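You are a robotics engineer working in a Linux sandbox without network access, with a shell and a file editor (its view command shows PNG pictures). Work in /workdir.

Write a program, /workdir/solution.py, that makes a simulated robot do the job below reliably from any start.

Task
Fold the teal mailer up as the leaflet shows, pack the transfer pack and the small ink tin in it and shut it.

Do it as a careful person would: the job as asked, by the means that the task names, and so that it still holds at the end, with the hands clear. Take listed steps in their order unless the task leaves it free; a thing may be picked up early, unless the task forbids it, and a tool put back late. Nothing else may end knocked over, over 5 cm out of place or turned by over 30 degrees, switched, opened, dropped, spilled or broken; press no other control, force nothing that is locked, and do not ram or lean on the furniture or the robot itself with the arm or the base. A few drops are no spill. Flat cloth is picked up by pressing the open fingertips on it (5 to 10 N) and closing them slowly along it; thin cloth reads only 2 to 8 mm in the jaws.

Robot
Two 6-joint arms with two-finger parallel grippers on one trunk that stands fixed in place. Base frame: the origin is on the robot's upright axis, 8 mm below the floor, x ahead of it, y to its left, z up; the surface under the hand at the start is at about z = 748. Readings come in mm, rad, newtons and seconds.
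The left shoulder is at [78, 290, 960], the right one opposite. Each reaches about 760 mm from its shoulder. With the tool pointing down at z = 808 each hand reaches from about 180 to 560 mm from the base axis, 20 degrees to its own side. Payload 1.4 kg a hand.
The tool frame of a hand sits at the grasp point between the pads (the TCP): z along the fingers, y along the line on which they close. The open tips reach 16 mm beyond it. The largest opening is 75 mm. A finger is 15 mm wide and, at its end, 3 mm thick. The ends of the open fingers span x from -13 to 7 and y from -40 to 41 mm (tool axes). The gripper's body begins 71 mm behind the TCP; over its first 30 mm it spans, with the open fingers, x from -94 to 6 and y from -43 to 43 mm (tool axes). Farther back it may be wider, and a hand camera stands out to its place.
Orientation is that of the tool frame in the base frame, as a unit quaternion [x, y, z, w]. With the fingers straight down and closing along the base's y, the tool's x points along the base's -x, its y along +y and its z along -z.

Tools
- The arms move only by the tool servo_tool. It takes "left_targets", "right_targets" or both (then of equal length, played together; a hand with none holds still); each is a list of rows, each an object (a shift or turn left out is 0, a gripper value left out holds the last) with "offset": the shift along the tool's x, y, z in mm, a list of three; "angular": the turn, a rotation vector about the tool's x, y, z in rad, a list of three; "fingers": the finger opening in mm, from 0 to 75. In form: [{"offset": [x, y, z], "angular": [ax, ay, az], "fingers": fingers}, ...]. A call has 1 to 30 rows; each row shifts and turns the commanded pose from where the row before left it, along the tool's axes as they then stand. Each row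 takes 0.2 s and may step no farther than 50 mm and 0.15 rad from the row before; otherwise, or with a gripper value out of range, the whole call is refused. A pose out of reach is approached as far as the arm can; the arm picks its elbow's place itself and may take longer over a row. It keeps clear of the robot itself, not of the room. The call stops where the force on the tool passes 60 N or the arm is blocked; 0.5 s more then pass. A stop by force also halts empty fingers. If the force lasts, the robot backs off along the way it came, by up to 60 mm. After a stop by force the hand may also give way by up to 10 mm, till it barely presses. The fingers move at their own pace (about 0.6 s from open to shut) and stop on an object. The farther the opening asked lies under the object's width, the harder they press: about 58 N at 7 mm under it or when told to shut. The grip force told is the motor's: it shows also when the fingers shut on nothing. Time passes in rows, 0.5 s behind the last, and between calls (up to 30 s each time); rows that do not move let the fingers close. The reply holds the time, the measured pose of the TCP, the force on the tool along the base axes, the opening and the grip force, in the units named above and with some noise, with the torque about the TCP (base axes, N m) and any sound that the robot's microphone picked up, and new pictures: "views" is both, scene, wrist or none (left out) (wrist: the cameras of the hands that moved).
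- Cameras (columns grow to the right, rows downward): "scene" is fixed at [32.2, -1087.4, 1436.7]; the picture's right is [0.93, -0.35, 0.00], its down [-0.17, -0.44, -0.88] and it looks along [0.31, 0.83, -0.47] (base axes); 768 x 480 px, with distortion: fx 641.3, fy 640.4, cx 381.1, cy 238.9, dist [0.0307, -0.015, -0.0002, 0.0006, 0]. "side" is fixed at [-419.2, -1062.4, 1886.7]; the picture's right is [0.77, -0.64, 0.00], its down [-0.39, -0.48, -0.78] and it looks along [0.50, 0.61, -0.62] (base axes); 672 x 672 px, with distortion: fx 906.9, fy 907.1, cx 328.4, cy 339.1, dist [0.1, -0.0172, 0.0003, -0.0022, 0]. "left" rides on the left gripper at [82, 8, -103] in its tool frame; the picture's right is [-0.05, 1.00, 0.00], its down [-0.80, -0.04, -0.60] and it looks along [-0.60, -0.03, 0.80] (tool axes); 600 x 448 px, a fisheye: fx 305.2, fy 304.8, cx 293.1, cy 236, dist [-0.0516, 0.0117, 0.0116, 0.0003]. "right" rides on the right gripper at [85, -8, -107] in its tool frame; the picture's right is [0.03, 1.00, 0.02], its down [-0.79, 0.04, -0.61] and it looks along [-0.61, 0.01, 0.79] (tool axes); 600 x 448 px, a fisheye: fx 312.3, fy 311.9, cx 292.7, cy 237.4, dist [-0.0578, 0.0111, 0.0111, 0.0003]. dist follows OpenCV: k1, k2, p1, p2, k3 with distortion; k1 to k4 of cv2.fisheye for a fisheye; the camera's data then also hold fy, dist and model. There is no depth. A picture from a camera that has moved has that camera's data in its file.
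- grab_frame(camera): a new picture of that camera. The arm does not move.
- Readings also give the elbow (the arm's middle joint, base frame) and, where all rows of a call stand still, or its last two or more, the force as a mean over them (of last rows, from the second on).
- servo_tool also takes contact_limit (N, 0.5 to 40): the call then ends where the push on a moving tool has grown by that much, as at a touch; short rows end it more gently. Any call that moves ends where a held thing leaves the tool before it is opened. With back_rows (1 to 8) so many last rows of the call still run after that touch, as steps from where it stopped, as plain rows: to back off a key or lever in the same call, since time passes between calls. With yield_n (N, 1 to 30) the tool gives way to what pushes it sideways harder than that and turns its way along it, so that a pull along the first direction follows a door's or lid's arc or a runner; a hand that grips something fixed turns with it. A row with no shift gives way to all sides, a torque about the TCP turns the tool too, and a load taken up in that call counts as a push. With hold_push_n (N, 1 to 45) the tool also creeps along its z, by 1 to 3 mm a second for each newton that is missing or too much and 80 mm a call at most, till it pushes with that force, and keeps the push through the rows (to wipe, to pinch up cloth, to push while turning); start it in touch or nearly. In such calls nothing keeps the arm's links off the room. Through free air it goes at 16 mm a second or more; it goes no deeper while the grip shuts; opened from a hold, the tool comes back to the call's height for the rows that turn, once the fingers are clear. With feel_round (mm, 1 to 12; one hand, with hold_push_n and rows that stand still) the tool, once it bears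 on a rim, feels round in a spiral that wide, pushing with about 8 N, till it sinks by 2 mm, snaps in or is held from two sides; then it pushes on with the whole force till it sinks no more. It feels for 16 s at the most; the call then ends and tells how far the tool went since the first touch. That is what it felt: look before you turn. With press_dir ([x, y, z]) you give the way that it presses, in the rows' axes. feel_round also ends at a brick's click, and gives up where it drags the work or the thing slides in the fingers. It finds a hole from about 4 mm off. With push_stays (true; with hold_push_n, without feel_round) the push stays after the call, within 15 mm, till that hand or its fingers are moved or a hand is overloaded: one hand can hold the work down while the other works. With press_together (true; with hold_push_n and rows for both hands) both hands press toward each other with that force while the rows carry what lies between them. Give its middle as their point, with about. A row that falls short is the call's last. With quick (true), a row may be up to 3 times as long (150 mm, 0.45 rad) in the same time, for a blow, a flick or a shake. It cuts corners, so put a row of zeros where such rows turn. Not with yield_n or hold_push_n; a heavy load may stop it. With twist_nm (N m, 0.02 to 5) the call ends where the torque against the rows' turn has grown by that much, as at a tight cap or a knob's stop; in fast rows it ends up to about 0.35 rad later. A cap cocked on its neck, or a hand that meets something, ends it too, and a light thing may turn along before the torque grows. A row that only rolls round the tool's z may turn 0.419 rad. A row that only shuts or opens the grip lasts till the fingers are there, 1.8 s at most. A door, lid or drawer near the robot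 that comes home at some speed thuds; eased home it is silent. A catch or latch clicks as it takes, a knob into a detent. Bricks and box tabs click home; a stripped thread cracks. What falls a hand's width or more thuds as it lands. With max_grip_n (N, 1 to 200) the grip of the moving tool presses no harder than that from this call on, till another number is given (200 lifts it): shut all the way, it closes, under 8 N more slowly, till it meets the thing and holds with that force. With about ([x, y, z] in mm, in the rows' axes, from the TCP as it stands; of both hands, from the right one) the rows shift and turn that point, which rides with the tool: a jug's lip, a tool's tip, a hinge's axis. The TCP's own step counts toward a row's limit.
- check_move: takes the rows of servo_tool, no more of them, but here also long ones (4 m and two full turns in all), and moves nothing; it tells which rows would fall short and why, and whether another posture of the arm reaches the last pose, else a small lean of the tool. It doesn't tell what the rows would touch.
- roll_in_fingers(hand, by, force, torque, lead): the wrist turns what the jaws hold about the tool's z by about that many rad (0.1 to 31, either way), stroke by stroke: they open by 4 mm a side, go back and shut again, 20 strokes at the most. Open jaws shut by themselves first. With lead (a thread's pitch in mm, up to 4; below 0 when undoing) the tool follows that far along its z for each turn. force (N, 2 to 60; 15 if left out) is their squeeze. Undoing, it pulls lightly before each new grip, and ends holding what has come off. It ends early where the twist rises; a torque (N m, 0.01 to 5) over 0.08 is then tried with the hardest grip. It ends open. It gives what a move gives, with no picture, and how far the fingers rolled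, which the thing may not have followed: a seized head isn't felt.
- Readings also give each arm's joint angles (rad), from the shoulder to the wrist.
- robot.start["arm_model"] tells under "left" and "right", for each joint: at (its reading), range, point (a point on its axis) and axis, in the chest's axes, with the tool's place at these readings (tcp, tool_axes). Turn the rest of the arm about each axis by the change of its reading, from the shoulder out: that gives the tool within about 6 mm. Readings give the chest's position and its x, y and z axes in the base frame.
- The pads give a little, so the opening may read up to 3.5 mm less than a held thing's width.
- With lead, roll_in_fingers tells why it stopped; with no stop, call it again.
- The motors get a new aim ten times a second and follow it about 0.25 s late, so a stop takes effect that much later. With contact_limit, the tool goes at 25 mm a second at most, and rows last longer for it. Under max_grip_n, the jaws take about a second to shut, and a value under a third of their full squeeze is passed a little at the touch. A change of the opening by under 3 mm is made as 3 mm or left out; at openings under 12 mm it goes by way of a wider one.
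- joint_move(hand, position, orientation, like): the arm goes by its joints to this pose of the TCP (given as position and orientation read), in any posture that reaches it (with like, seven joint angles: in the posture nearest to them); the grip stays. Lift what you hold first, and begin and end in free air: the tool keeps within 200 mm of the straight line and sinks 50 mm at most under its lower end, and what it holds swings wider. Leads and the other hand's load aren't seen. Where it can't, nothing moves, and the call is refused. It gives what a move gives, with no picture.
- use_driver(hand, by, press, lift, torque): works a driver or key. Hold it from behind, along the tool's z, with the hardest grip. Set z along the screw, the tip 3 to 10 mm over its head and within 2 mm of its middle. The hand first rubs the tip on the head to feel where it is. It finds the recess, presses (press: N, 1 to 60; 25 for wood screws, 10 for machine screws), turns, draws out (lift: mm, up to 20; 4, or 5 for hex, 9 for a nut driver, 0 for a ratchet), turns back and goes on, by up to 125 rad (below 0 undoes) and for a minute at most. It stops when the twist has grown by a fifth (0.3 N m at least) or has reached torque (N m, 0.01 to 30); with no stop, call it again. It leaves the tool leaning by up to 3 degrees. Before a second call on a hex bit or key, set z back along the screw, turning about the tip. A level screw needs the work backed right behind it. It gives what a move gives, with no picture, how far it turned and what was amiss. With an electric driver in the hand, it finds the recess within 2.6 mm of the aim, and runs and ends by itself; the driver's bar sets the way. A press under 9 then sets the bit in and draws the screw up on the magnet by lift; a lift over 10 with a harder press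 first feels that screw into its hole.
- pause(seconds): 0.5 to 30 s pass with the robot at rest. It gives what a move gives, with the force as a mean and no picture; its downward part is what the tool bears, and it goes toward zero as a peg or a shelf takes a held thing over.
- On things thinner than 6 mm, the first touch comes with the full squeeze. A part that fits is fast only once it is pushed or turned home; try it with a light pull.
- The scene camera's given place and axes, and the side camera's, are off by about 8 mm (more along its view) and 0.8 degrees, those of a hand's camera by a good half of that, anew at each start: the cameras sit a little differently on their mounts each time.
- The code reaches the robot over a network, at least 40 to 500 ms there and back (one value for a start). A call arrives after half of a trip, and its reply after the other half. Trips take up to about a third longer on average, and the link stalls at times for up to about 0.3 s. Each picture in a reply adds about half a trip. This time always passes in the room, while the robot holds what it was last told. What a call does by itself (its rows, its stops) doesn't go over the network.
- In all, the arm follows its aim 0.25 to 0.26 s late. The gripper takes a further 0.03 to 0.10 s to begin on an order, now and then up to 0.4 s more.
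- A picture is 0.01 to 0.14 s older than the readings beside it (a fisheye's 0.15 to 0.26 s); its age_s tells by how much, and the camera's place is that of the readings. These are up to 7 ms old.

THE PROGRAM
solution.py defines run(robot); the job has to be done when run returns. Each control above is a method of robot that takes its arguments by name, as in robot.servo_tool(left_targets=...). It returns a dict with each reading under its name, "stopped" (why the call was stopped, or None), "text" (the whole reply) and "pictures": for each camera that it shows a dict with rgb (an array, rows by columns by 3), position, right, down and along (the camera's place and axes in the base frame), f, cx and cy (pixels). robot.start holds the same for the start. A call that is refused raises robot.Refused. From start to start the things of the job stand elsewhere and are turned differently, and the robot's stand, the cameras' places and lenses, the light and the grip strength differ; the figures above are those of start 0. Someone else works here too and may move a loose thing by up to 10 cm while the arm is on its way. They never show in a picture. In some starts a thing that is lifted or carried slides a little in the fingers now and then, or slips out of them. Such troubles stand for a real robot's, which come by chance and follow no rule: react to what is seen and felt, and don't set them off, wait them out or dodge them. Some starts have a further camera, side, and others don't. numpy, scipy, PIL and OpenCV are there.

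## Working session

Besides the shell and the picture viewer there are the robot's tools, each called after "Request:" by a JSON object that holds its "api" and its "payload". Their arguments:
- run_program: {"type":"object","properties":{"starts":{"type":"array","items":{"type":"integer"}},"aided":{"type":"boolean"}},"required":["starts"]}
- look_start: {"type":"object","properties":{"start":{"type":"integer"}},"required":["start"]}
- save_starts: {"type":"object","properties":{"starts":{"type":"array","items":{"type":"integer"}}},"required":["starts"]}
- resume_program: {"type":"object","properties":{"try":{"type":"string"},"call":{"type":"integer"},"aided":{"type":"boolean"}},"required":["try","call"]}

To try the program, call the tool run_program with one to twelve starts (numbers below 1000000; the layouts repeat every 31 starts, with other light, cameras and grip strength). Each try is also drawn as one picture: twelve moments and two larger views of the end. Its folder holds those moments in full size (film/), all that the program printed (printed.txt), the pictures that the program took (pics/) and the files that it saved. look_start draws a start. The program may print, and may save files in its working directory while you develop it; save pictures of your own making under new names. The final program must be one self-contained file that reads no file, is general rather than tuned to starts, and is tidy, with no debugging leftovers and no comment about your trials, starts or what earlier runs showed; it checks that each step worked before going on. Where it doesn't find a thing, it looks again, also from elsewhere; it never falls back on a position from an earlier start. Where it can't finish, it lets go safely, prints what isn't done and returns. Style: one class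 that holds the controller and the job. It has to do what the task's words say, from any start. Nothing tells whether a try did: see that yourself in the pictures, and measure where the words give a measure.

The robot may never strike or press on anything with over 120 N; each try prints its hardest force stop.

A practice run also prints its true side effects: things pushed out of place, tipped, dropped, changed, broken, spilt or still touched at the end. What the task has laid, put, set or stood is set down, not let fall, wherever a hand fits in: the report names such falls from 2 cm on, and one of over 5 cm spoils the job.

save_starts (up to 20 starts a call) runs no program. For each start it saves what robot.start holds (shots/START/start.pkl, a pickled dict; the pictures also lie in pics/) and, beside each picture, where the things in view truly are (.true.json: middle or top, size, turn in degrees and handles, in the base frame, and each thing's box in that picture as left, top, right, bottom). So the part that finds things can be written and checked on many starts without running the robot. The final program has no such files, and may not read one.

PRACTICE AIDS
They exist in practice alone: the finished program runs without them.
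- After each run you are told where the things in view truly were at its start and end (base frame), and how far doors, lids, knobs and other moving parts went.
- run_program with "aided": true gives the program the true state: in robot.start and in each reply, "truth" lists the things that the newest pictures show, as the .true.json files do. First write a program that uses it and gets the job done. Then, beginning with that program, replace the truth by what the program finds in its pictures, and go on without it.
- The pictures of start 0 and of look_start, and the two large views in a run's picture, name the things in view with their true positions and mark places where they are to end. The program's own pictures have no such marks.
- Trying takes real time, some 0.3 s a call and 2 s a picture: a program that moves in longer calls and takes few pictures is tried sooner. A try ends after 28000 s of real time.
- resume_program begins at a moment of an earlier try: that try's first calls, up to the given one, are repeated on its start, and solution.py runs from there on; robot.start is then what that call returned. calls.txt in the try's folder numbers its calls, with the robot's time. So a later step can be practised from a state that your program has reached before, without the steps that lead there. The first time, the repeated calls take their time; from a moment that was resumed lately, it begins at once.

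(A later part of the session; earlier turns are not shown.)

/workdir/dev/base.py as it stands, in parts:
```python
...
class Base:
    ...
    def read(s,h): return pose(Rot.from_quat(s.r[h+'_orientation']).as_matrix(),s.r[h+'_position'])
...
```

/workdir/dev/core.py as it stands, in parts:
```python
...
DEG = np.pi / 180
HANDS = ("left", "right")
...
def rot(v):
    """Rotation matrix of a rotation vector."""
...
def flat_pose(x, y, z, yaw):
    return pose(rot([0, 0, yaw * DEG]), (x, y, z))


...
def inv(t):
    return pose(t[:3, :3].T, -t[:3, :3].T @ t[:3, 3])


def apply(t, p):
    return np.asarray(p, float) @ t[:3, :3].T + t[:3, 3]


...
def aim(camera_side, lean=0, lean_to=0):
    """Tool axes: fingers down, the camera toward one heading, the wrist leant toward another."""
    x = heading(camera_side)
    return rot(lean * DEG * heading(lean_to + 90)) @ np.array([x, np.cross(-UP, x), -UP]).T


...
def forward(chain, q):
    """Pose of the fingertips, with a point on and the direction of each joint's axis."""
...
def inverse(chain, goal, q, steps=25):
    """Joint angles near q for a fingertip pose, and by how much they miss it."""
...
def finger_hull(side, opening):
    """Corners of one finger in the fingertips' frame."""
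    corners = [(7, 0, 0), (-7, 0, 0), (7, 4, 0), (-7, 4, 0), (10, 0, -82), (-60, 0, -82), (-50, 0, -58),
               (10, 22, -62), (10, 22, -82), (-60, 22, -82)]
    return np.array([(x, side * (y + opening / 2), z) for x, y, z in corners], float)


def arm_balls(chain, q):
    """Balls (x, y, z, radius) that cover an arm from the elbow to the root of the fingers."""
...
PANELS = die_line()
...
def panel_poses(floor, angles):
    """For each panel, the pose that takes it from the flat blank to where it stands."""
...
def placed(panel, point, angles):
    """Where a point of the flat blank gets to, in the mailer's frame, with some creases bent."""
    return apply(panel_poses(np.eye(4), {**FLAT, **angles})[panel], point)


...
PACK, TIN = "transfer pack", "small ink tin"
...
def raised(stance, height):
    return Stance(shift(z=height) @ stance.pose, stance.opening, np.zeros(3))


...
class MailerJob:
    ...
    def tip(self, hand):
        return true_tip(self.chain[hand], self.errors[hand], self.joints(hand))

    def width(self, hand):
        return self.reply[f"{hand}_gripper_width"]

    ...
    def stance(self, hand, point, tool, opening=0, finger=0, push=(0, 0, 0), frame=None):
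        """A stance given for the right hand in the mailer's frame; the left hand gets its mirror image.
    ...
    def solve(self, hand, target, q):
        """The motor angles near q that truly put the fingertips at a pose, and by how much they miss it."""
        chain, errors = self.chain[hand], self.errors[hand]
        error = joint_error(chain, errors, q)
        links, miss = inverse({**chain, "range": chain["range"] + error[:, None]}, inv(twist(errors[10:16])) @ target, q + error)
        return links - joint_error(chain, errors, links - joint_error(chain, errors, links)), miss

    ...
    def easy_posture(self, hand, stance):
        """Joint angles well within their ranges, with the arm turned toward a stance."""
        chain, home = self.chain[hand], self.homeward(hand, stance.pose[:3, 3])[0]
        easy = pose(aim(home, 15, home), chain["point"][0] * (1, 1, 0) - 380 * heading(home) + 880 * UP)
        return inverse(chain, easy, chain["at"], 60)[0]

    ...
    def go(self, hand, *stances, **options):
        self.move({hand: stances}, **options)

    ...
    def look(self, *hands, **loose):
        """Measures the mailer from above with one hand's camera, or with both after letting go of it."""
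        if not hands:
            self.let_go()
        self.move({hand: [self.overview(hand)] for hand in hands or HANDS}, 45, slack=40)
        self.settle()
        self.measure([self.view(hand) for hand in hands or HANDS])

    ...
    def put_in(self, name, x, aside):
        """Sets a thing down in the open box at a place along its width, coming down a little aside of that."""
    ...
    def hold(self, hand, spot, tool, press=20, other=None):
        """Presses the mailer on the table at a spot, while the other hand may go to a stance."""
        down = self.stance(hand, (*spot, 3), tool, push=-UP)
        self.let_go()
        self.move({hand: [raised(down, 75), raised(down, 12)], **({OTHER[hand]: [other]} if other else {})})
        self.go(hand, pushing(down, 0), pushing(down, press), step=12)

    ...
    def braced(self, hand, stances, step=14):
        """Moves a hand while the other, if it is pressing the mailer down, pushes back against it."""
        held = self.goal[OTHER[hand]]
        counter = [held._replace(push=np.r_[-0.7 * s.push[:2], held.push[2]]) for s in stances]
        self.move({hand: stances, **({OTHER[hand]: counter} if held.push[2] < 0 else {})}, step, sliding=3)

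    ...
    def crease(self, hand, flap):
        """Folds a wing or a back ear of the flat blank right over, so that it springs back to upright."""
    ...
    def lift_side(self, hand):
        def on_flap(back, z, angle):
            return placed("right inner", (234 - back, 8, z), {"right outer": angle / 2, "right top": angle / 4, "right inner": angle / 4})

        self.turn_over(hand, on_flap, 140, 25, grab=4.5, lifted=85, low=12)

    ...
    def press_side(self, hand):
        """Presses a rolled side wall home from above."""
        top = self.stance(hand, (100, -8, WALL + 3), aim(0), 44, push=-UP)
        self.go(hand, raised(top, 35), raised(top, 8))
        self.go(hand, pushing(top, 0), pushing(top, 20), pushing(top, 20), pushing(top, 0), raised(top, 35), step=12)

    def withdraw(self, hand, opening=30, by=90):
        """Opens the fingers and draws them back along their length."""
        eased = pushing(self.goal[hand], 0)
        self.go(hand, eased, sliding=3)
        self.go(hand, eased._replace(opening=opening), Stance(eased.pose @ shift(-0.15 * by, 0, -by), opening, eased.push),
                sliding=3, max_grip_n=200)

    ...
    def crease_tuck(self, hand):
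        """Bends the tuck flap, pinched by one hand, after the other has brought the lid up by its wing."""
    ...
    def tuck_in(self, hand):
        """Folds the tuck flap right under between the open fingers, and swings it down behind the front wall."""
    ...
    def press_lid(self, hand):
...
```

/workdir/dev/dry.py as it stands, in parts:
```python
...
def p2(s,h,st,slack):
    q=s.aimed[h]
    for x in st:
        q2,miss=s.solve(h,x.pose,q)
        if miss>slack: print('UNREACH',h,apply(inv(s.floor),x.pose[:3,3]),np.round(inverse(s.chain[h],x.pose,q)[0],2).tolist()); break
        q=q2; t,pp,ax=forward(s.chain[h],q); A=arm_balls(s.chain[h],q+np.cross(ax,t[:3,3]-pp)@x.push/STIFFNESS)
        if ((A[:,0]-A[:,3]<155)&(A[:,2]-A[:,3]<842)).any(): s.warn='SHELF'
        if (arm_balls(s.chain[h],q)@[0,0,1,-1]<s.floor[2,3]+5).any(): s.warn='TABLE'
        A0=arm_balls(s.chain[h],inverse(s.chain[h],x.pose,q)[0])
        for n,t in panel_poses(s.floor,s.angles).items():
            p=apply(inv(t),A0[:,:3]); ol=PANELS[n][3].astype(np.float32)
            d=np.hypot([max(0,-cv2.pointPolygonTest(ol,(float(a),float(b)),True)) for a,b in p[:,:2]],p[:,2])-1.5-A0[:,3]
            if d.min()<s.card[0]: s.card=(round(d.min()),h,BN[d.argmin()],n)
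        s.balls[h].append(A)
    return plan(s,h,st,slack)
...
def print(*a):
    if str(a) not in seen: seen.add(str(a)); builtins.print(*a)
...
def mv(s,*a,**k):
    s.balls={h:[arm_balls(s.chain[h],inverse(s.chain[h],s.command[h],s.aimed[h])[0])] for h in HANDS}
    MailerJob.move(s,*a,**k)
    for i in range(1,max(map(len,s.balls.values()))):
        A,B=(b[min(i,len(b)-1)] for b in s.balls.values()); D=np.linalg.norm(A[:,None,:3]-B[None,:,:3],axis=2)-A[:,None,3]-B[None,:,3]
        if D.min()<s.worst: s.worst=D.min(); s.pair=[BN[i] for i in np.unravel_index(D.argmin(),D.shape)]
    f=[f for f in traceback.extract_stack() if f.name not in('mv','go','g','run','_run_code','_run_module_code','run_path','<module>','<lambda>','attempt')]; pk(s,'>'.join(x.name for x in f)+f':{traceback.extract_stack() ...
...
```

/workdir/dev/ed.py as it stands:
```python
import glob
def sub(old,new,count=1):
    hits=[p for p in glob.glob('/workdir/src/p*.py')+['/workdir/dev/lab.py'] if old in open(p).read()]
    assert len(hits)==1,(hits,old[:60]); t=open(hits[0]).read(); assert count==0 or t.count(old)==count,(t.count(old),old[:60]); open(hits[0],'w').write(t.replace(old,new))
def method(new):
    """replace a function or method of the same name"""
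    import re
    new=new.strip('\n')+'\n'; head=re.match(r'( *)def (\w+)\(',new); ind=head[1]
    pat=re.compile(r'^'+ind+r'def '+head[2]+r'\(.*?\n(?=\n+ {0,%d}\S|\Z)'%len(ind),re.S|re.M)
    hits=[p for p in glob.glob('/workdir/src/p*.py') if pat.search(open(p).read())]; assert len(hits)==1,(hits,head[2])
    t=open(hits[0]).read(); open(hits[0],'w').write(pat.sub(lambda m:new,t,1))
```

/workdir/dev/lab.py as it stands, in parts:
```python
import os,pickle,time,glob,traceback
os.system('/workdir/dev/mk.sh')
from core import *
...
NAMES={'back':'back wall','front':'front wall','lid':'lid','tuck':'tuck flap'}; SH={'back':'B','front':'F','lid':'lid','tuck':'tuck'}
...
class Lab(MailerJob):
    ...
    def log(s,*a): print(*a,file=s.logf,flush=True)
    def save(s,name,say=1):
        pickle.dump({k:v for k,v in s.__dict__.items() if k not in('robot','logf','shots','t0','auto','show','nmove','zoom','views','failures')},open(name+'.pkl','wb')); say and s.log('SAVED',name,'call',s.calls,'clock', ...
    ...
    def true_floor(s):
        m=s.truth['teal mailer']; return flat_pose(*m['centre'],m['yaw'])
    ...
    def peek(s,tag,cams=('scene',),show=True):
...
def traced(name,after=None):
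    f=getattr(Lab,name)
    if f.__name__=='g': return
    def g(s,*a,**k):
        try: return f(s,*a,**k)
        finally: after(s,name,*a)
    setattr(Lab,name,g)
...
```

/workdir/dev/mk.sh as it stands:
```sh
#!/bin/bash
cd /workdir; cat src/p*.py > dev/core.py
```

View /workdir/v/m.png

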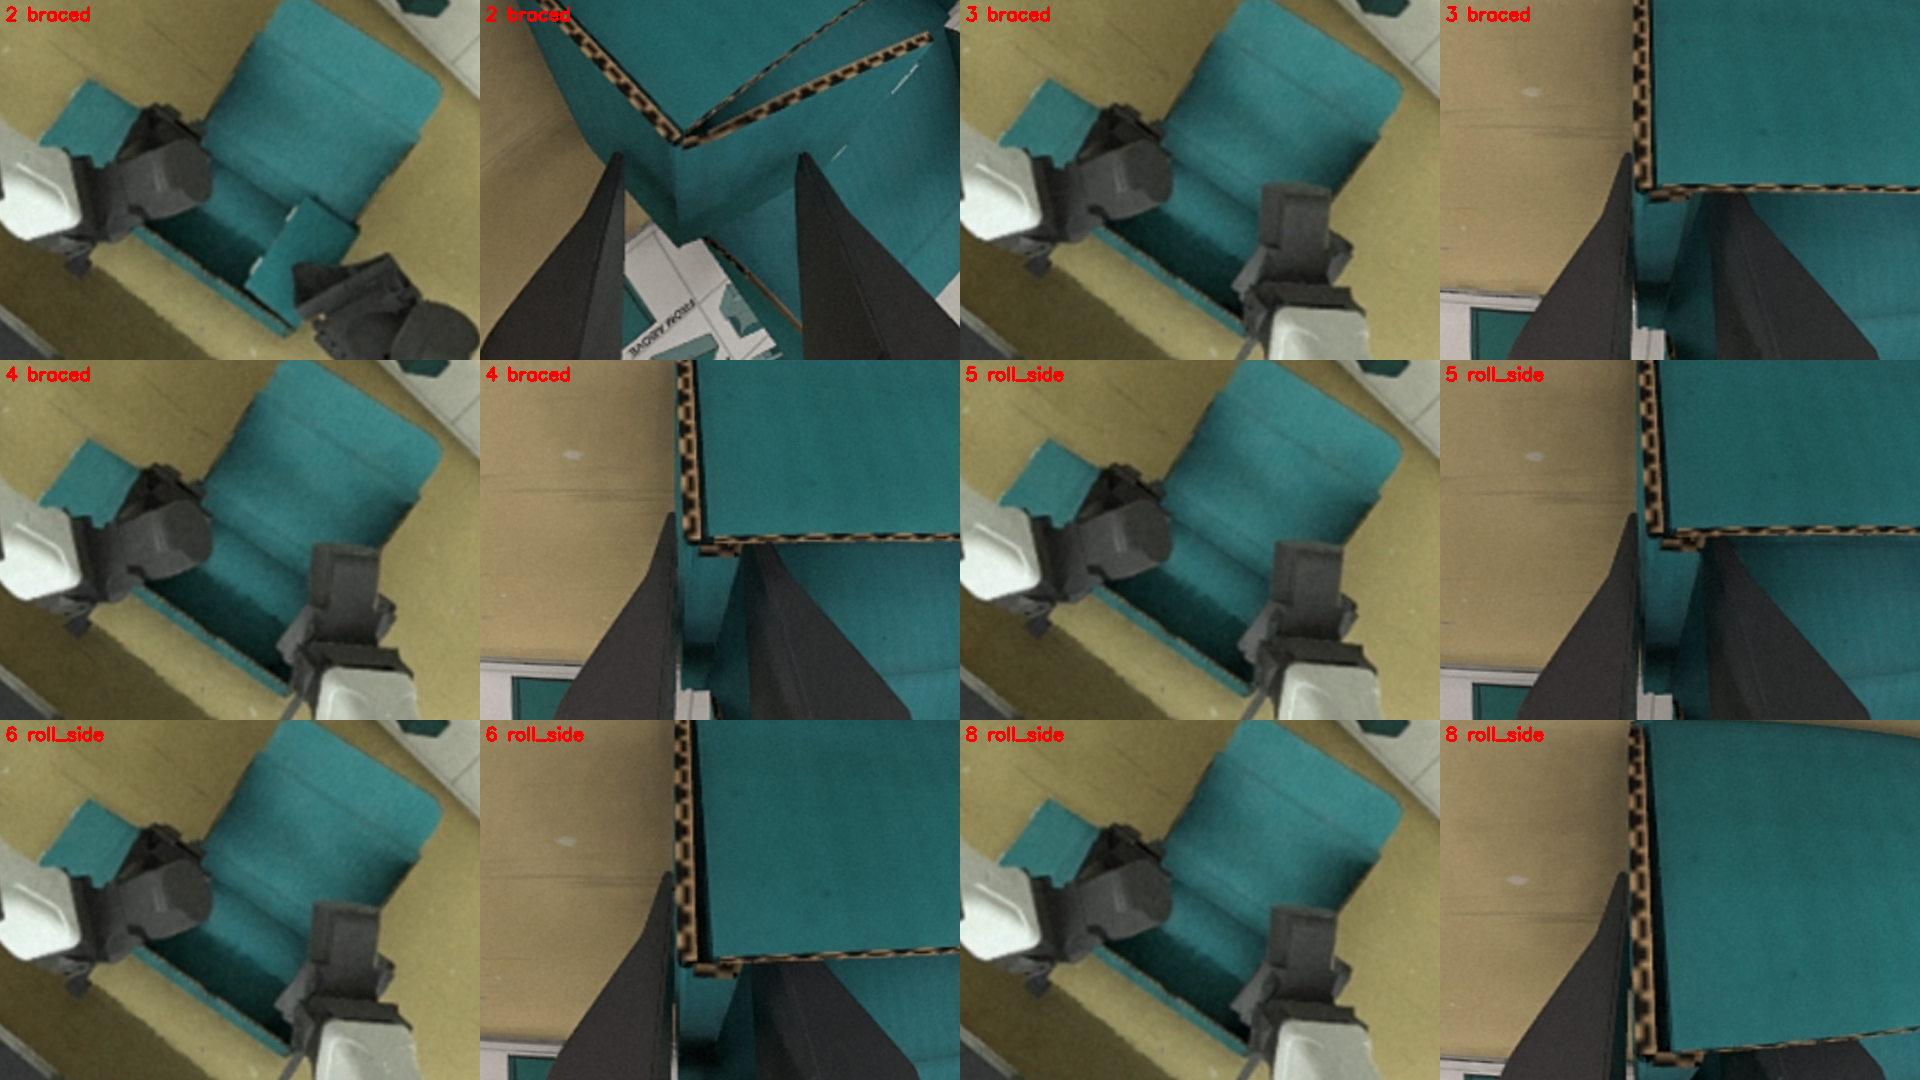

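```bash
cd /workdir && cat > /tmp/e.py <<'EOF'
import sys; sys.path.insert(0,'/workdir/dev')
from ed import *
method('''
    def roll_side(self, hand):
        """Rolls a side wall over the ears with the open fingers astride it, squeezes it and draws its tabs down."""
        def at(x, z, lean, opening, inward=0, down=0):
            tool = rot([0, lean * DEG, 0]) @ aim(-90, np.interp(z, (12, 45), (22, 38)) if x < 120 else 38, -90)
            return self.stance(hand, (x, min(8, (38 - z) / 1.5), z), tool, opening, -1, (-inward, 0, -down))

        self.clicks = 0
        self.go(hand, raised(at(270, 22, 40, 50), 78), at(270, 22, 40, 50))
        self.braced(hand, [at(215, 28, 40, 50), at(170, 50, 40, 50, 1.5), at(130, 52, 40, 56, 3, 1), at(106, 50, 40, 62, 5, 3)])
        self.braced(hand, [at(106, 44, 20, 64, 4, 5), at(106, 32, 0, 60, 3, 5), at(108, 14, -4, 50, 2, 4)], 8)
        self.braced(hand, [at(108, 13, -4, 30, 1, 1), at(105, 13, -4, 12, 0, 2)] + [at(101, 13, -4, 0, 0, 3)] * 4, 8)
        self.go(hand, at(100, 12, 0, 0, 0, 3), at(100, 12, 0, 0, 0, 22), sliding=3)
        for grip in (10, 5, 2):
            if self.clicks < 2:
                self.go(hand, *[at(100, 12, 0, 0, 0, down) for down in (22, 22, 19, 22, 19, 22)], sliding=3, max_grip_n=grip)
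        self.withdraw(hand)
        self.angles.update({f"{hand} {part}": 90.0 for part in ("outer", "top", "inner")})
''')
EOF
python3 /tmp/e.py; cat > solution.py <<'EOF'
import sys; sys.path.insert(0,'/workdir/dev')
from lab import *
if not hasattr(Lab,'measure'): Lab.measure=cheat_measure
@guarded
def run(robot):
    R,L='right','left'
    s=Lab(robot,'066*/c307')
    s.auto=('scene','right'); s.roll_side(R); s.auto=None; s.look(R); s.press_side(R); s.look(R)
    if s.angles['right outer']<80: return
    s.withdraw(L); s.look()
    s.hold(R,(58,5),aim(-90,30,-90)); s.look(L); s.lift_side(L); s.look(L); s.auto=('scene','left'); s.roll_side(L); s.auto=None; s.look(); s.press_side(L); s.look()
    if s.angles['left outer']<80: return
    s.put_in(PACK,-30,0); s.look(); s.put_in(TIN,52,6); s.look()
    s.auto=('scene',); s.show=(2,4,7,9,12,13,14,15); s.nmove=0; s.crease_tuck(L); s.tuck_in(L); s.press_lid(L); s.auto=None; s.look()
EOF
python3 dev/dry.py 5 2>&1 | cut -c1-200
```

```text
5 roll_side>braced:1128 card -3 right rail right wing
roll_side>braced:1128 card -1 right rail right wing
roll_side:1289 card -4 right rail right wing
roll_side>withdraw:1305 card -4 right rail right wing
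roll_side>withdraw:1306 card -4 right rail right wing
hold:1111 card 5 right rail right inner
lift_side>turn_over>bend>braced:1128 card 5 right rail right inner
lift_side>turn_over>unbend>braced:1128 card 5 right rail right inner
roll_side>braced:1128 card 5 right rail right inner
roll_side>braced:1128 card -3 left rail left wing
roll_side>braced:1128 card -1 left rail left wing
roll_side:1289 card -4 left rail left wing
roll_side>withdraw:1305 card -4 left rail left wing
roll_side>withdraw:1306 card -4 left rail left wing
look>let_go:1116 card 5 right rail right inner
tuck_in:1359 card -2 left rail tuck
dry done
```

```bash
cd /workdir && sed -i 's/min(8, (38 - z) \/ 1.5)/min(3, (38 - z) \/ 1.5)/; s/(12, 45), (22, 38)/(12, 45), (25, 38)/' src/p6_folding.py && python3 dev/dry.py 5 2>&1 | grep roll | head -3| cut -c1-200
```

```text
5 roll_side>braced:1128 card 6 right rail right wing
roll_side:1289 card 5 right rail right wing
roll_side>withdraw:1305 card 5 right rail right wing
```

Request:
{"api": "resume_program", "payload": {"try": "066_start5", "call": 307, "aided": true}}

```text
start 5: the program ran to its end; ended at 855 s after 173 calls; force stops 0; side effects: order box lid is still touched; order box flap is still touched; picture: runs/067_start5/film.png
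truly, at the start (base frame, mm): teal mailer middle [382.0, 22.0, 749.0], turned -63.0 degrees; transfer pack middle [348.0, 388.0, 756.0], turned -78.0 degrees; teal mailer inside top [386.0, 23.0, 751.0], turned -63.0 degrees; small ink tin middle [290.0, -232.0, 757.0], turned 47.0 degrees; teal mailer right front ear middle [358.0, -133.0, 749.0], turned to -0.0 degrees (shut 90.0, open 0.0); teal mailer front wall middle [300.0, -20.0, 749.0], turned to 0.0 degrees (shut 90.0, open 0.0); teal mailer left back ear middle [407.0, 177.0, 749.0], turned to 0.0 degrees (shut 90.0, open 0.0); teal mailer left inner wall middle [290.0, 204.0, 749.0], turned to 0.0 degrees (shut 90.0, open 0.0); teal mailer left wall top middle [306.0, 173.0, 749.0], turned to 0.0 degrees (shut 90.0, open 0.0); teal mailer left outer wall middle [322.0, 142.0, 749.0], turned to 0.0 degrees (shut 90.0, open 0.0); teal mailer right outer wall middle [443.0, -99.0, 749.0], turned to 0.0 degrees (shut 90.0, open 0.0); teal mailer left lid wing middle [496.0, 208.0, 749.0], turned to 0.0 degrees (shut 90.0, open 0.0); teal mailer right wall top middle [459.0, -130.0, 749.0], turned to 0.0 degrees (shut 90.0, open 0.0); teal mailer right inner wall middle [474.0, -161.0, 749.0], turned to 0.0 degrees (shut 90.0, open 0.0); teal mailer left front ear middle [243.0, 94.0, 749.0], turned to -0.0 degrees (shut 90.0, open 0.0); teal mailer right back ear middle [522.0, -51.0, 749.0], turned to 0.0 degrees (shut 90.0, open 0.0)
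truly, at the end (base frame, mm): teal mailer middle [441.0, 98.0, 749.0], turned -23.0 degrees; transfer pack middle [408.0, 95.0, 759.0], turned -26.0 degrees; teal mailer inside top [443.0, 102.0, 751.0], turned -23.0 degrees; small ink tin middle [511.0, 92.0, 760.0], turned 167.0 degrees; teal mailer left lid wing middle [364.0, 147.0, 857.0], turned to 95.0 degrees (shut 90.0, open 0.0); teal mailer tuck flap middle [446.0, 109.0, 948.0], turned to -28.0 degrees (shut 90.0, open 0.0); teal mailer lid middle [456.0, 131.0, 866.0], turned to 25.8 degrees (shut 90.0, open 0.0); teal mailer left wall top middle [349.0, 137.0, 812.0], turned to 87.4 degrees (shut 90.0, open 0.0); teal mailer left inner wall middle [353.0, 136.0, 782.0], turned to 91.9 degrees (shut 90.0, open 0.0); teal mailer left outer wall middle [346.0, 138.0, 781.0], turned to 89.6 degrees (shut 90.0, open 0.0); teal mailer left back ear middle [363.0, 169.0, 780.0], turned to 89.5 degrees (shut 90.0, open 0.0); teal mailer left front ear middle [336.0, 106.0, 780.0], turned to 89.5 degrees (shut 90.0, open 0.0); teal mailer back wall middle [466.0, 155.0, 781.0], turned to 89.6 degrees (shut 90.0, open 0.0); teal mailer front wall middle [417.0, 41.0, 780.0], turned to 89.5 degrees (shut 90.0, open 0.0); teal mailer right lid wing middle [532.0, 76.0, 857.0], turned to 89.1 degrees (shut 90.0, open 0.0); teal mailer right wall top middle [534.0, 59.0, 812.0], turned to 86.5 degrees (shut 90.0, open 0.0)
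truly, parts that move: teal mailer right front ear turns from 90 (shut) to 0 (open) degrees: -0 at the start, -0 to 90.4 on the way, 89.5 at the end; teal mailer front wall turns from 90 (shut) to 0 (open) degrees: 0 at the start, 0 to 89.5 on the way, 89.5 at the end; teal mailer left back ear turns from 90 (shut) to 0 (open) degrees: 0 at the start, 0 to 95.3 on the way, 89.5 at the end; teal mailer left inner wall turns from 90 (shut) to 0 (open) degrees: 0 at the start, 0 to 111.6 on the way, 91.9 at the end; teal mailer left wall top turns from 90 (shut) to 0 (open) degrees: 0 at the start, 0 to 98.2 on the way, 87.4 at the end; teal mailer left outer wall turns from 90 (shut) to 0 (open) degrees: 0 at the start, 0 to 90.4 on the way, 89.6 at the end; teal mailer right outer wall turns from 90 (shut) to 0 (open) degrees: 0 at the start, 0 to 90.4 on the way, 89.6 at the end; teal mailer left lid wing turns from 90 (shut) to 0 (open) degrees: 0 at the start, 0 to 106.8 on the way, 95 at the end
```

```bash
cd /workdir && ./L 1
```

```text
067_start5
1 roll_side | B=86 F=89 lid=-36 Lbe=88 Lfe=84 Lw=95 Ro=44 Rt=14 | box[0 0 0] l[101 27 24] e[5 1 -4] f[-1 1 9] w2 g49 r[250 1 36] e[-1 -2 -2] f[0 0 2] w50
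2 braced | Rbe=91 Rfe=90 Ro=90 Rt=57 Ri=12 | box[0 -1 0] l[99 27 24] e[3 1 -4] f[3 2 8] w2 g50 r[80 -15 66] e[-3 -7 -4] f[4 -5 3] w62 g1
 KEY stopped in row 11 (right hand) the held thing left the tool; the commanded pose is now the measured one
3 braced | Rt=90 Ri=49 | box[0 0 0] l[98 27 24] e[2 1 -4] f[3 0 7] w2 g50 r[81 -8 5] e[-2 -11 -7] f[0 -3 3] w50 g1
4 braced | | box[0 0 0] l[98 27 24] e[2 1 -4] f[3 0 7] w2 g50 r[81 -8 5] e[-2 -11 -7] f[0 -3 3] w50 g1
5 braced | Rt=69 Ri=111 | box[-1 1 1] yaw1 tilt1 l[101 27 24] e[5 1 -4] f[1 1 6] w2 g50 r[99 -4 9] e[-2 -7 -4] f[0 0 0] w9 g50
6 roll_side | | box[-1 1 0] yaw1 l[101 27 24] e[5 1 -4] f[0 2 5] w2 g50 r[101 -7 3] e[1 -10 -9] f[-1 -1 22] w8 g50
7 roll_side | Rt=72 Ri=108 | box[-1 1 0] yaw1 l[101 27 24] e[5 1 -4] f[1 0 7] w2 g50 r[101 -7 0] e[1 -10 -12] f[-1 -1 19] w9 g9
8 roll_side | | box[-1 1 0] yaw1 l[101 27 24] e[5 1 -4] f[-1 2 6] w2 g50 r[101 -8 0] e[1 -11 -12] f[-1 0 20] w9 g5
9 roll_side | | box[-1 1 0] yaw1 l[101 27 24] e[5 1 -4] f[0 2 6] w2 g50 r[101 -7 0] e[1 -10 -12] f[-1 -2 21] w9 g5
10 withdraw | | box[-1 1 1] yaw1 l[101 26 24] e[5 0 -4] f[0 0 8] w2 g50 r[100 -2 6] e[0 -5 -6] f[-1 -1 -4] w9 g5
11 withdraw | Ri=106 | box[-1 1 0] yaw1 l[101 26 24] e[5 0 -4] f[1 2 7] w2 g50 r[102 -24 98] e[2 -2 -1] f[0 0 -2] w30
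run 343 Rw=94 | box[-1 1] yaw1 
 KEY heard click, click
run 348 Rt=87 | box[0 0] 
run 354 Ri=92 | box[3 -1] yaw1 
run 359 | box[0 0] 
run 372 Lt=14 | box[0 0] 
12 roll_side | Lo=42 | box[0 0 0] l[250 1 35] e[-1 -2 -3] f[1 0 3] w50 r[60 0 0] e[2 -5 -3] f[-1 -2 23]
13 braced | Lbe=92 Lfe=91 Lo=90 Lt=59 Li=11 | box[0 1 0] l[81 -14 64] e[-1 -6 -6] f[5 -2 5] w62 r[57 1 1] e[-1 -4 -2] f[3 -3 22]
 KEY the left forearm leant on something, up to 25 N 
14 braced | Lt=98 Li=53 | box[0 1 0] l[91 -9 6] e[8 -12 -6] f[6 -5 7] w50 r[58 1 1] e[0 -4 -2] f[3 -3 26]
 KEY the left forearm leant on something, up to 12 N 
15 braced | Lt=69 Li=111 | box[0 1 0] l[100 -8 7] e[-1 -11 -6] f[0 0 3] w9 g50 r[60 0 0] e[2 -5 -3] f[1 -3 24]
16 roll_side | Lbe=90 | box[0 1 0] l[103 -10 3] e[3 -13 -9] f[-1 -3 24] w8 g50 r[60 1 0] e[2 -4 -3] f[0 -1 25]
17 roll_side | Lt=73 Li=107 | box[0 1 0] l[103 -10 0] e[3 -13 -12] f[-1 -1 23] w9 g9 r[60 1 0] e[2 -4 -3] f[1 -2 24]
18 roll_side | | box[0 1 0] l[103 -10 0] e[3 -13 -12] f[-1 -1 23] w9 g5 r[60 1 0] e[2 -4 -3] f[0 -3 24]
19 roll_side | | box[0 1 0] l[103 -10 0] e[3 -13 -12] f[0 -1 22] w9 g5 r[60 1 0] e[2 -4 -3] f[1 -3 24]
20 withdraw | | box[0 1 0] l[101 -6 5] e[1 -9 -7] f[-1 -1 -2] w9 g5 r[60 1 0] e[2 -4 -3] f[0 -3 24]
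21 withdraw | Li=105 | box[0 1 0] l[100 -27 95] e[0 -4 -4] f[-1 1 -2] w30 r[60 1 0] e[2 -4 -3] f[0 -3 26]
run 407 | box[0 1] 
 KEY heard click, click
run 413 Lt=88 Li=92 | box[0 0] 
run 429 | box[0 0] 
run 445 | box[0 0] 
1 crease_tuck | B=89 Rw=90 | box[0 1 0] yaw1 l[149 -22 170] e[-1 -2 -5] f[1 -2 0] r[93 77 139] e[1 -2 -6] f[0 -2 0] w2 g50
2 crease_tuck | B=91 lid=14 Rw=88 | box[3 0 0] yaw-1 l[149 -22 170] e[-1 -2 -5] f[1 -2 0] r[96 6 119] e[4 -2 -7] f[0 0 -1] w2 g50
3 crease_tuck | | box[3 0 0] yaw-1 l[21 10 253] e[-4 -2 -6] f[3 -3 -2] w50 r[96 6 119] e[4 -2 -7] f[-1 1 0] w2 g50
4 crease_tuck | tuck=-3 | box[3 0 0] yaw-1 l[24 25 190] e[-1 -3 -6] f[0 -1 2] w2 g50 r[96 6 119] e[4 -2 -7] f[-1 1 0] w2 g50
5 withdraw | | box[3 0 0] yaw-1 l[24 25 190] e[-1 -3 -6] f[0 0 1] w2 g50 r[96 6 120] e[4 -2 -6] f[0 1 0] w2 g50
6 withdraw | | box[3 0 0] yaw-1 l[24 25 190] e[-1 -3 -6] f[0 0 3] w2 g50 r[92 -35 154] e[0 0 2] f[-2 2 -1] w20
7 steady | | box[3 0 0] yaw-1 l[24 26 190] e[-1 -2 -6] f[-1 1 2] w2 g50 r[103 -26 75] e[2 -1 -2] f[0 0 2]
8 steady | | box[3 0 0] yaw-1 l[24 26 190] e[-1 -2 -6] f[0 0 1] w2 g50 r[103 -27 63] e[2 -2 -4] f[2 0 18]
9 crease_tuck | lid=16 tuck=48 | box[2 -1 0] yaw-1 l[25 14 184] e[0 0 -3] f[3 0 0] w2 g50 r[103 -27 63] e[2 -2 -4] f[2 1 17]
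10 crease_tuck | lid=5 tuck=46 | box[2 -1 0] yaw-1 l[24 -41 207] e[-1 -1 -4] f[-2 1 -2] w30 r[103 -27 63] e[2 -2 -4] f[4 0 17]
11 tuck_in | | box[2 -1 0] yaw-1 l[22 52 223] e[-1 -2 -6] f[2 -5 -2] w66 r[103 -27 63] e[2 -2 -4] f[2 0 17]
tuck_in 469 | box[2 -1] yaw-1 
12 tuck_in | lid=23 tuck=-23 | box[0 -2 0] yaw1 l[23 18 156] e[0 1 6] f[3 3 7] w34 g21 r[101 -24 63] e[2 -2 -4] f[2 0 18]
13 tuck_in | lid=84 tuck=-34 | box[0 -2 0] yaw1 l[24 -42 72] e[1 -7 -7] f[3 -4 9] w34 g20 r[101 -24 62] e[2 -2 -5] f[3 0 17]
14 press_lid | lid=61 tuck=-22 | box[0 -3 0] yaw2 l[22 -58 112] e[0 3 -4] f[1 -1 -2] w50 r[101 -24 63] e[1 -2 -4] f[3 1 17]
run 480 lid=26 tuck=-28 | box[-93 54] yaw63 
```

View /workdir/v/m.png

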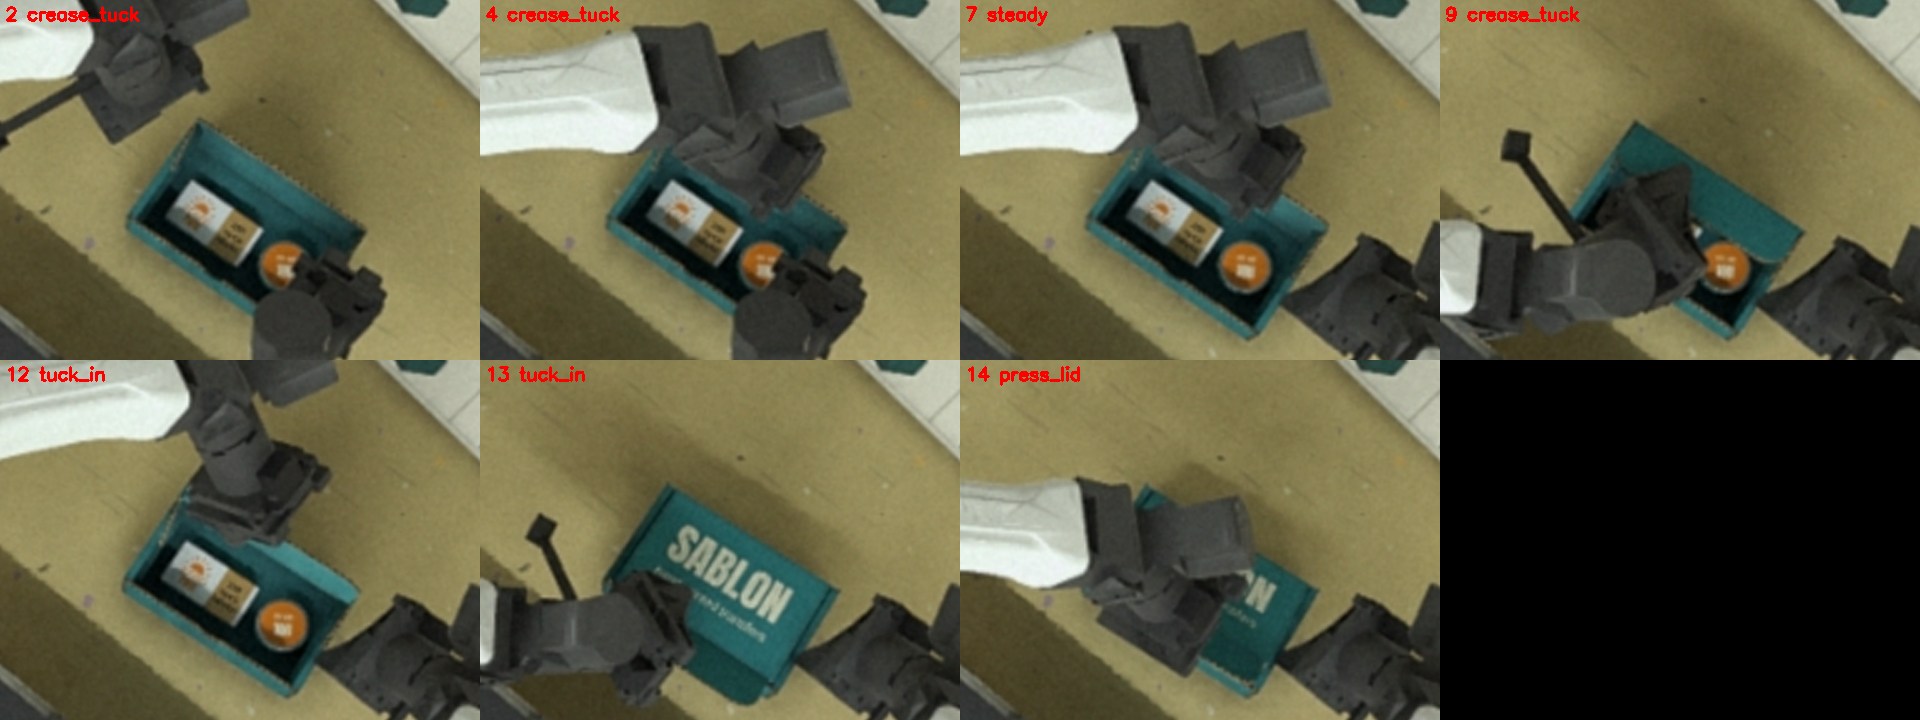

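```bash
cd /workdir && cat runs/058*/log.txt | cut -c1-170 | sed -E 's/ +/ /g; s/ r\[.*//' | head -24; cat runs/058*/solution.py 2>/dev/null | tail -22; ls runs/058*/
```

```text
1 run | B=91 F=89 lid=15 tuck=66 Lbe=90 Lt=88 Li=91 Lw=93 Ro=90 Rt=89 Ri=91 Rw=89 | box[0 0 0] yaw0 tilt0 l[ 22 29 182] e[-1 -8 -3] f[-1 7 3] w66 g1
2 run | lid=33 tuck=92 Lo=90 | box[0 1 0] yaw0 tilt0 l[ 25 -1 141] e[ 3 -27 -13] f[-3 4 3] w57 g2
 KEY stopped in row 4 (left hand) the held thing left the tool; the commanded pose is now the measured one
3 run | lid=28 tuck=127 | box[0 2 0] yaw-1 tilt0 l[ 25 7 144] e[ 2 -9 -6] f[-1 1 2] w31 g3
4 run | | box[0 2 0] yaw-1 tilt0 l[ 25 7 144] e[ 2 -9 -6] f[-1 1 2] w31 g3
SAVED v call 351 clock 570.3 real 17
5 run | lid=46 tuck=122 Lfe=90 Rfe=90 | box[0 7 0] yaw-1 tilt0 l[ 23 -13 126] e[ 1 -3 -3] f[-1 2 2] w31 g2
6 run | lid=62 tuck=119 | box[ 0 10 0] yaw-1 tilt0 l[ 23 -28 101] e[ 0 0 -2] f[-2 2 2] w31 g3
7 run | lid=76 tuck=116 | box[-2 11 0] yaw-1 tilt0 l[ 24 -34 76] e[ 1 0 -3] f[0 1 2] w31 g3
SAVED i call 360 clock 575.4 real 29
import sys; sys.path.insert(0,'/workdir/dev')
from lab import *
def run(robot):
    s=Lab(robot,'056*/t'); S=s.stance; R,L='right','left'; s.cheat()
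    A=lambda *a:s.astride(L,*a)
    l=6; s.angles['lid']=l; s.go(L,raised(s.goal[L],30),raised(A(l,49,66),22))
    s.auto=(L,); s.show='all'
    s.go(L,A(l,49,66),A(11,75,66,2.5),step=10); s.angles['tuck']=80
    s.go(L,A(16,100,60,5),A(18,115,56,6),step=10,sliding=2)
    s.go(L,A(20,122,40,6),A(20,128,31,5),A(20,128,31,3),step=10,sliding=2); s.save('v')
    s.auto=(L,'scene')
    for l in(40,58,73): s.angles.update(lid=l,tuck=125); s.go(L,A(l,128,31,2),sliding=2)
    s.save('i')
calls.txt
film
film.png
i.pkl
log.txt
m.png
pics
printed.txt
solution.py
v.pkl
```

```bash
cd /workdir
cat runs/059*/log.txt | cut -c1-170 | sed -E 's/ +/ /g; s/ r\[.*//' | head -24; cat > /tmp/a.py <<'EOF'
import sys; sys.path.insert(0,'/workdir/dev')
from lab import *
class Rb: start=None; Refused=ValueError
os.chdir('/tmp'); s=Lab(Rb,'067*/c372'); L,R='left','right'
BN=['fore']*7+['wrist']+['rail']*6+['body']*3+['cam']*3
def at(hand,x, z, lean, opening, y,l2):
    return s.stance(hand, (x, y, z), rot([0, lean * DEG, 0]) @ aim(-90, l2, -90), opening, -1)
for st in at(L,116,6,-4,50,-9,25),at(L,108,30,0,60,-9,32):
    q=inverse(s.chain[L],st.pose,s.easy_posture(L,st))[0]; A=arm_balls(s.chain[L],q); print(q.round(2).tolist(), s.solve(L,st.pose,q)[0].round(2).tolist())
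    B=arm_balls(s.chain[R],inverse(s.chain[R],s.tip(R),s.aimed[R])[0]); D=np.linalg.norm(A[:,None,:3]-B[None,:,:3],axis=2)-A[:,None,3]-B[None,:,3]
    print(D.min(),[BN[i] for i in np.unravel_index(D.argmin(),D.shape)],D[:8].min()); print(forward(s.chain[L],q)[1].round().tolist())
print(forward(s.chain[R],inverse(s.chain[R],s.tip(R),s.aimed[R])[0])[1].round().tolist(), s.chain[L]['range'].round(2).tolist())
EOF
python3 /tmp/a.py; ls runs/067*/film
```

```text
1 run | B=91 F=90 lid=75 tuck=101 Lfe=90 Lo=90 Lt=88 Li=91 Lw=93 Ro=90 Rt=88 Rw=89 | box[2 0 0] yaw0 tilt0 l[ 21 -53 86] e[0 5 0] f[ 1 -2 2] w50 g0
2 run | lid=88 tuck=92 | box[2 0 0] yaw0 tilt0 l[ 19 -57 66] e[-2 4 0] f[1 0 5] w50 g0
3 run | lid=91 tuck=89 Ri=91 | box[ 1 -1 0] yaw0 tilt0 l[ 21 -59 60] e[-1 2 -5] f[0 1 5] w50 g1
4 run | | box[ 1 -1 0] yaw0 tilt0 l[ 22 -60 59] e[ 0 2 -7] f[ 0 -1 12] w50 g0
5 run | | box[ 1 -1 0] yaw0 tilt0 l[ 23 -60 113] e[ 2 1 -3] f[ 0 -1 -2] w50 g0
end | | box[ 1 -1 0] yaw0 tilt0 l[ 23 -60 113] e[ 2 1 -3] f[ 0 -1 -2] w50 g0
[0.69, 0.51, 2.11, 0.26, 1.92, 0.73] [0.66, 0.54, 2.06, 0.25, 1.86, 0.72]
4.162748974637324 ['wrist', 'wrist'] 4.162748974637324
[[60.0, 300.0, 919.0], [75.0, 287.0, 960.0], [174.0, 205.0, 1191.0], [309.0, 93.0, 1009.0], [354.0, 56.0, 949.0], [339.0, 84.0, 906.0]]
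[0.74, 0.39, 2.2, 0.16, 1.98, 0.76] [0.7, 0.42, 2.16, 0.14, 1.91, 0.75]
10.001063624176055 ['wrist', 'wrist'] 10.001063624176055
[[60.0, 300.0, 919.0], [75.0, 287.0, 960.0], [149.0, 218.0, 1204.0], [281.0, 97.0, 1027.0], [329.0, 53.0, 974.0], [321.0, 80.0, 928.0]]
[[60.0, -300.0, 919.0], [75.0, -287.0, 960.0], [181.0, -191.0, 1182.0], [309.0, -76.0, 998.0], [359.0, -32.0, 947.0], [350.0, -54.0, 900.0]] [[-2.54, 2.98], [-1.5, 2.02], [0.53, 3.01], [-1.5, 1.5], [0.07, 3.07], [-2.02, 2.02]]
00_510s.png
01_582s.png
02_592s.png
03_606s.png
04_674s.png
05_690s.png
06_701s.png
07_789s.png
08_807s.png
09_817s.png
10_830s.png
11_855s.png
```

```bash
cd /workdir && python3 - <<'EOF'
t=open('dev/dry.py').read()
t=t.replace("s.balls[h].append(A)","s.balls[h].append((A,A0))")
t=t.replace("s.balls={h:[arm_balls(s.chain[h],inverse(s.chain[h],s.command[h],s.aimed[h])[0])] for h in HANDS}","s.balls={h:[[arm_balls(s.chain[h],inverse(s.chain[h],p,s.aimed[h])[0]) for p in(s.command[h],s.goal[h].pose)]] for h in HANDS}")
t=t.replace("""        A,B=(b[min(i,len(b)-1)] for b in s.balls.values()); D=np.linalg.norm(A[:,None,:3]-B[None,:,:3],axis=2)-A[:,None,3]-B[None,:,3]
        if D.min()<s.worst: s.worst=D.min(); s.pair=[BN[i] for i in np.unravel_index(D.argmin(),D.shape)]""","""      for m in 0,1:
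        A,B=(b[min(i,len(b)-1)][m] for b in s.balls.values()); D=np.linalg.norm(A[:,None,:3]-B[None,:,:3],axis=2)-A[:,None,3]-B[None,:,3]
        if D.min()<s.worst: s.worst=D.min(); s.pair=[BN[i] for i in np.unravel_index(D.argmin(),D.shape)]+['true']*m""")
open('dev/dry.py','w').write(t)
EOF
cp dev/whole.py solution.py; sed -i 's/s.hold(R,(58,5),aim(-90,30,-90))/s.hold(R,(48,5),aim(-10,24,-25))/' solution.py; cp solution.py dev/whole.py; python3 dev/dry.py 5 2>&1 | grep -v card | cut -c1-200
```

```text
5 lift_front:1192 SHELF
roll_side>braced:1128 arms 8 rail rail true
roll_side>braced:1128 arms 14 rail rail true
dry done
```

```bash
cd /workdir && cat > /tmp/a.py <<'EOF'
import sys; sys.path.insert(0,'/workdir/dev')
from lab import *
class Rb: start=None; Refused=ValueError
os.chdir('/tmp'); s=Lab(Rb,'067*/c372'); L,R='left','right'
BN=['fore']*7+['wrist']+['rail']*6+['body']*3+['cam']*3
def at(hand,x, z, lean, opening, y,l2):
    return s.stance(hand, (x, y, z), rot([0, lean * DEG, 0]) @ aim(-90, l2, -90), opening, -1)
def balls(h,st): return arm_balls(s.chain[h],inverse(s.chain[h],st.pose,s.easy_posture(h,st))[0])
s.floor=flat_pose(385,0,750,-90)
A=np.concatenate([balls(L,st) for st in (at(L,108,10,-4,50,-5,25),at(L,106,30,0,60,-5,32))])
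out=[]
for x in 46,52,58,64:
  for y in -10,5,20:
    for side in -110,-90,-70,-50:
      for lean in 10,20,30,40:
        for to in -90,-70,-50,-30,0:
            st=s.stance(R,(x,y,3),aim(side,lean,to)); F=np.concatenate([finger_hull(k,0) for k in(-1,1)]); F=np.concatenate([(u*F[:,None]+(1-u)*F).reshape(-1,3) for u in(0,.1,.2,.3,.4,.5)]); F=apply(inv(s.floor)@st.pose,F); F=F[F[:,2]<66]
            wall=min(95-F[:,0].max(),60-np.abs(F[:,1]).max())
            if wall<6: continue
            B=balls(R,st); D=np.linalg.norm(A[:,None,:3]-B[None,:,:3],axis=2)-A[:,None,3]-B[None,:,3]
            c=99
            for n,t in panel_poses(s.floor,s.angles).items():
                p=apply(inv(t),B[:,:3]); ol=PANELS[n][3].astype(np.float32)
                c=min(c,(np.hypot([max(0,-cv2.pointPolygonTest(ol,(float(a),float(b)),True)) for a,b in p[:,:2]],p[:,2])-1.5-B[:,3]).min())
            if c>4: out.append((round(D.min()),x,y,side,lean,to,round(wall),round(c),*[BN[i] for i in np.unravel_index(D.argmin(),D.shape)]))
for o in sorted(out)[::-1][:14]: print(o)
EOF
python3 /tmp/a.py
```

```text
(23, 58, -10, -110, 10, -90, 6, 4, 'wrist', 'wrist')
(16, 58, 5, -110, 20, -90, 10, 6, 'wrist', 'wrist')
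(13, 58, -10, -110, 20, -90, 9, 6, 'wrist', 'wrist')
(7, 46, -10, -70, 10, -50, 18, 7, 'wrist', 'wrist')
(6, 52, -10, -110, 20, -90, 9, 8, 'wrist', 'wrist')
(5, 46, 5, -70, 30, -70, 12, 4, 'wrist', 'wrist')
(1, 46, 20, -110, 30, -90, 22, 6, 'wrist', 'wrist')
(1, 46, 5, -110, 30, -90, 9, 5, 'wrist', 'wrist')
(0, 58, -10, -50, 10, -50, 7, 13, 'rail', 'rail')
(0, 52, -10, -70, 10, -70, 15, 6, 'wrist', 'wrist')
(0, 46, -10, -50, 20, -50, 10, 11, 'rail', 'rail')
(0, 46, -10, -110, 20, -90, 9, 11, 'wrist', 'wrist')
(-1, 58, 20, -50, 20, -70, 6, 6, 'rail', 'rail')
(-1, 52, -10, -70, 20, -70, 11, 6, 'wrist', 'wrist')
```

```bash
cd /workdir && cat > /tmp/e.py <<'EOF'
import sys; sys.path.insert(0,'/workdir/dev')
from ed import *
method('''
    def astride(self, hand, lid, tuck, opening, force=0, slant=0):
        """Open fingers over the tuck flap's crease. The near tip pushes on the flap, slanted toward the crease."""
        point = placed("tuck", (20, 279, -2), {"back": 90, "lid": lid, "tuck": tuck})
        tool = rot([(lid - np.interp(tuck, (40, 100), (5, 27))) * DEG, 0, 0]) @ aim(0, 36, 0)
        return self.stance(hand, point - 4 * tool[:, 2], tool, opening, 1, rot([(lid + tuck + slant) * DEG, 0, 0]) @ (0, -force, 0))
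''')
EOF
python3 /tmp/e.py; cat > solution.py <<'EOF'
import sys; sys.path.insert(0,'/workdir/dev')
from lab import *
if not hasattr(Lab,'measure'): Lab.measure=cheat_measure
def after(s,name,*a):
    if hasattr(s,'dry'): return
    A={**s.angles,**{k:s.truth['teal mailer '+NAMES[k]]['now'] for k in('lid','tuck')}}; P=panel_poses(s.world@s.true_floor(),A); t=s.tip('left'); w=s.width('left')
    s.log('     near',(apply(inv(P['tuck'])@t,[0,-w/2,0])[1:]-[244.2,0]).round(),'far',(apply(inv(P['lid'])@t,[0,w/2,0])[1:]-[244.2,0]).round())
traced('move',after)
@guarded
def run(robot):
    R,L='right','left'
    s=Lab(robot,'067*/c469'); at=lambda *a:s.astride(L,*a)
    s.auto=('left',); s.show='all'; s.peek('0',('left',)); l,t=s.angles['lid'],s.angles['tuck']
    s.go(L,at(l,t,66),step=10)
    s.go(L,at(l+13,60,66,1.6,27),at(l+20,75,62,3.4,18),step=10,sliding=2)
    s.go(L,at(27,90,56,4.6,10),step=10,sliding=2)
    s.go(L,at(27,105,48,5.4,0),step=10,sliding=2)
    s.go(L,at(27,118,38,5.5,-10),at(27,120,35,5,-15),at(27,120,35,5,-15),step=10,sliding=2); s.save('v')
    for l in 45,60,73: s.go(L,at(l,120,35,4.5,-15-(l-27)/2),sliding=2)
    s.angles.update(lid=73, tuck=120); s.press_lid(L); s.look(L); s.peek('end')
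EOF
python3 dev/dry.py 5 2>&1 | cut -c1-200
```

```text
5 :71 card -3 left rail tuck
:71 card -11 left rail tuck
:71 card -15 left rail tuck
:71 card -19 left rail tuck
dry done
```

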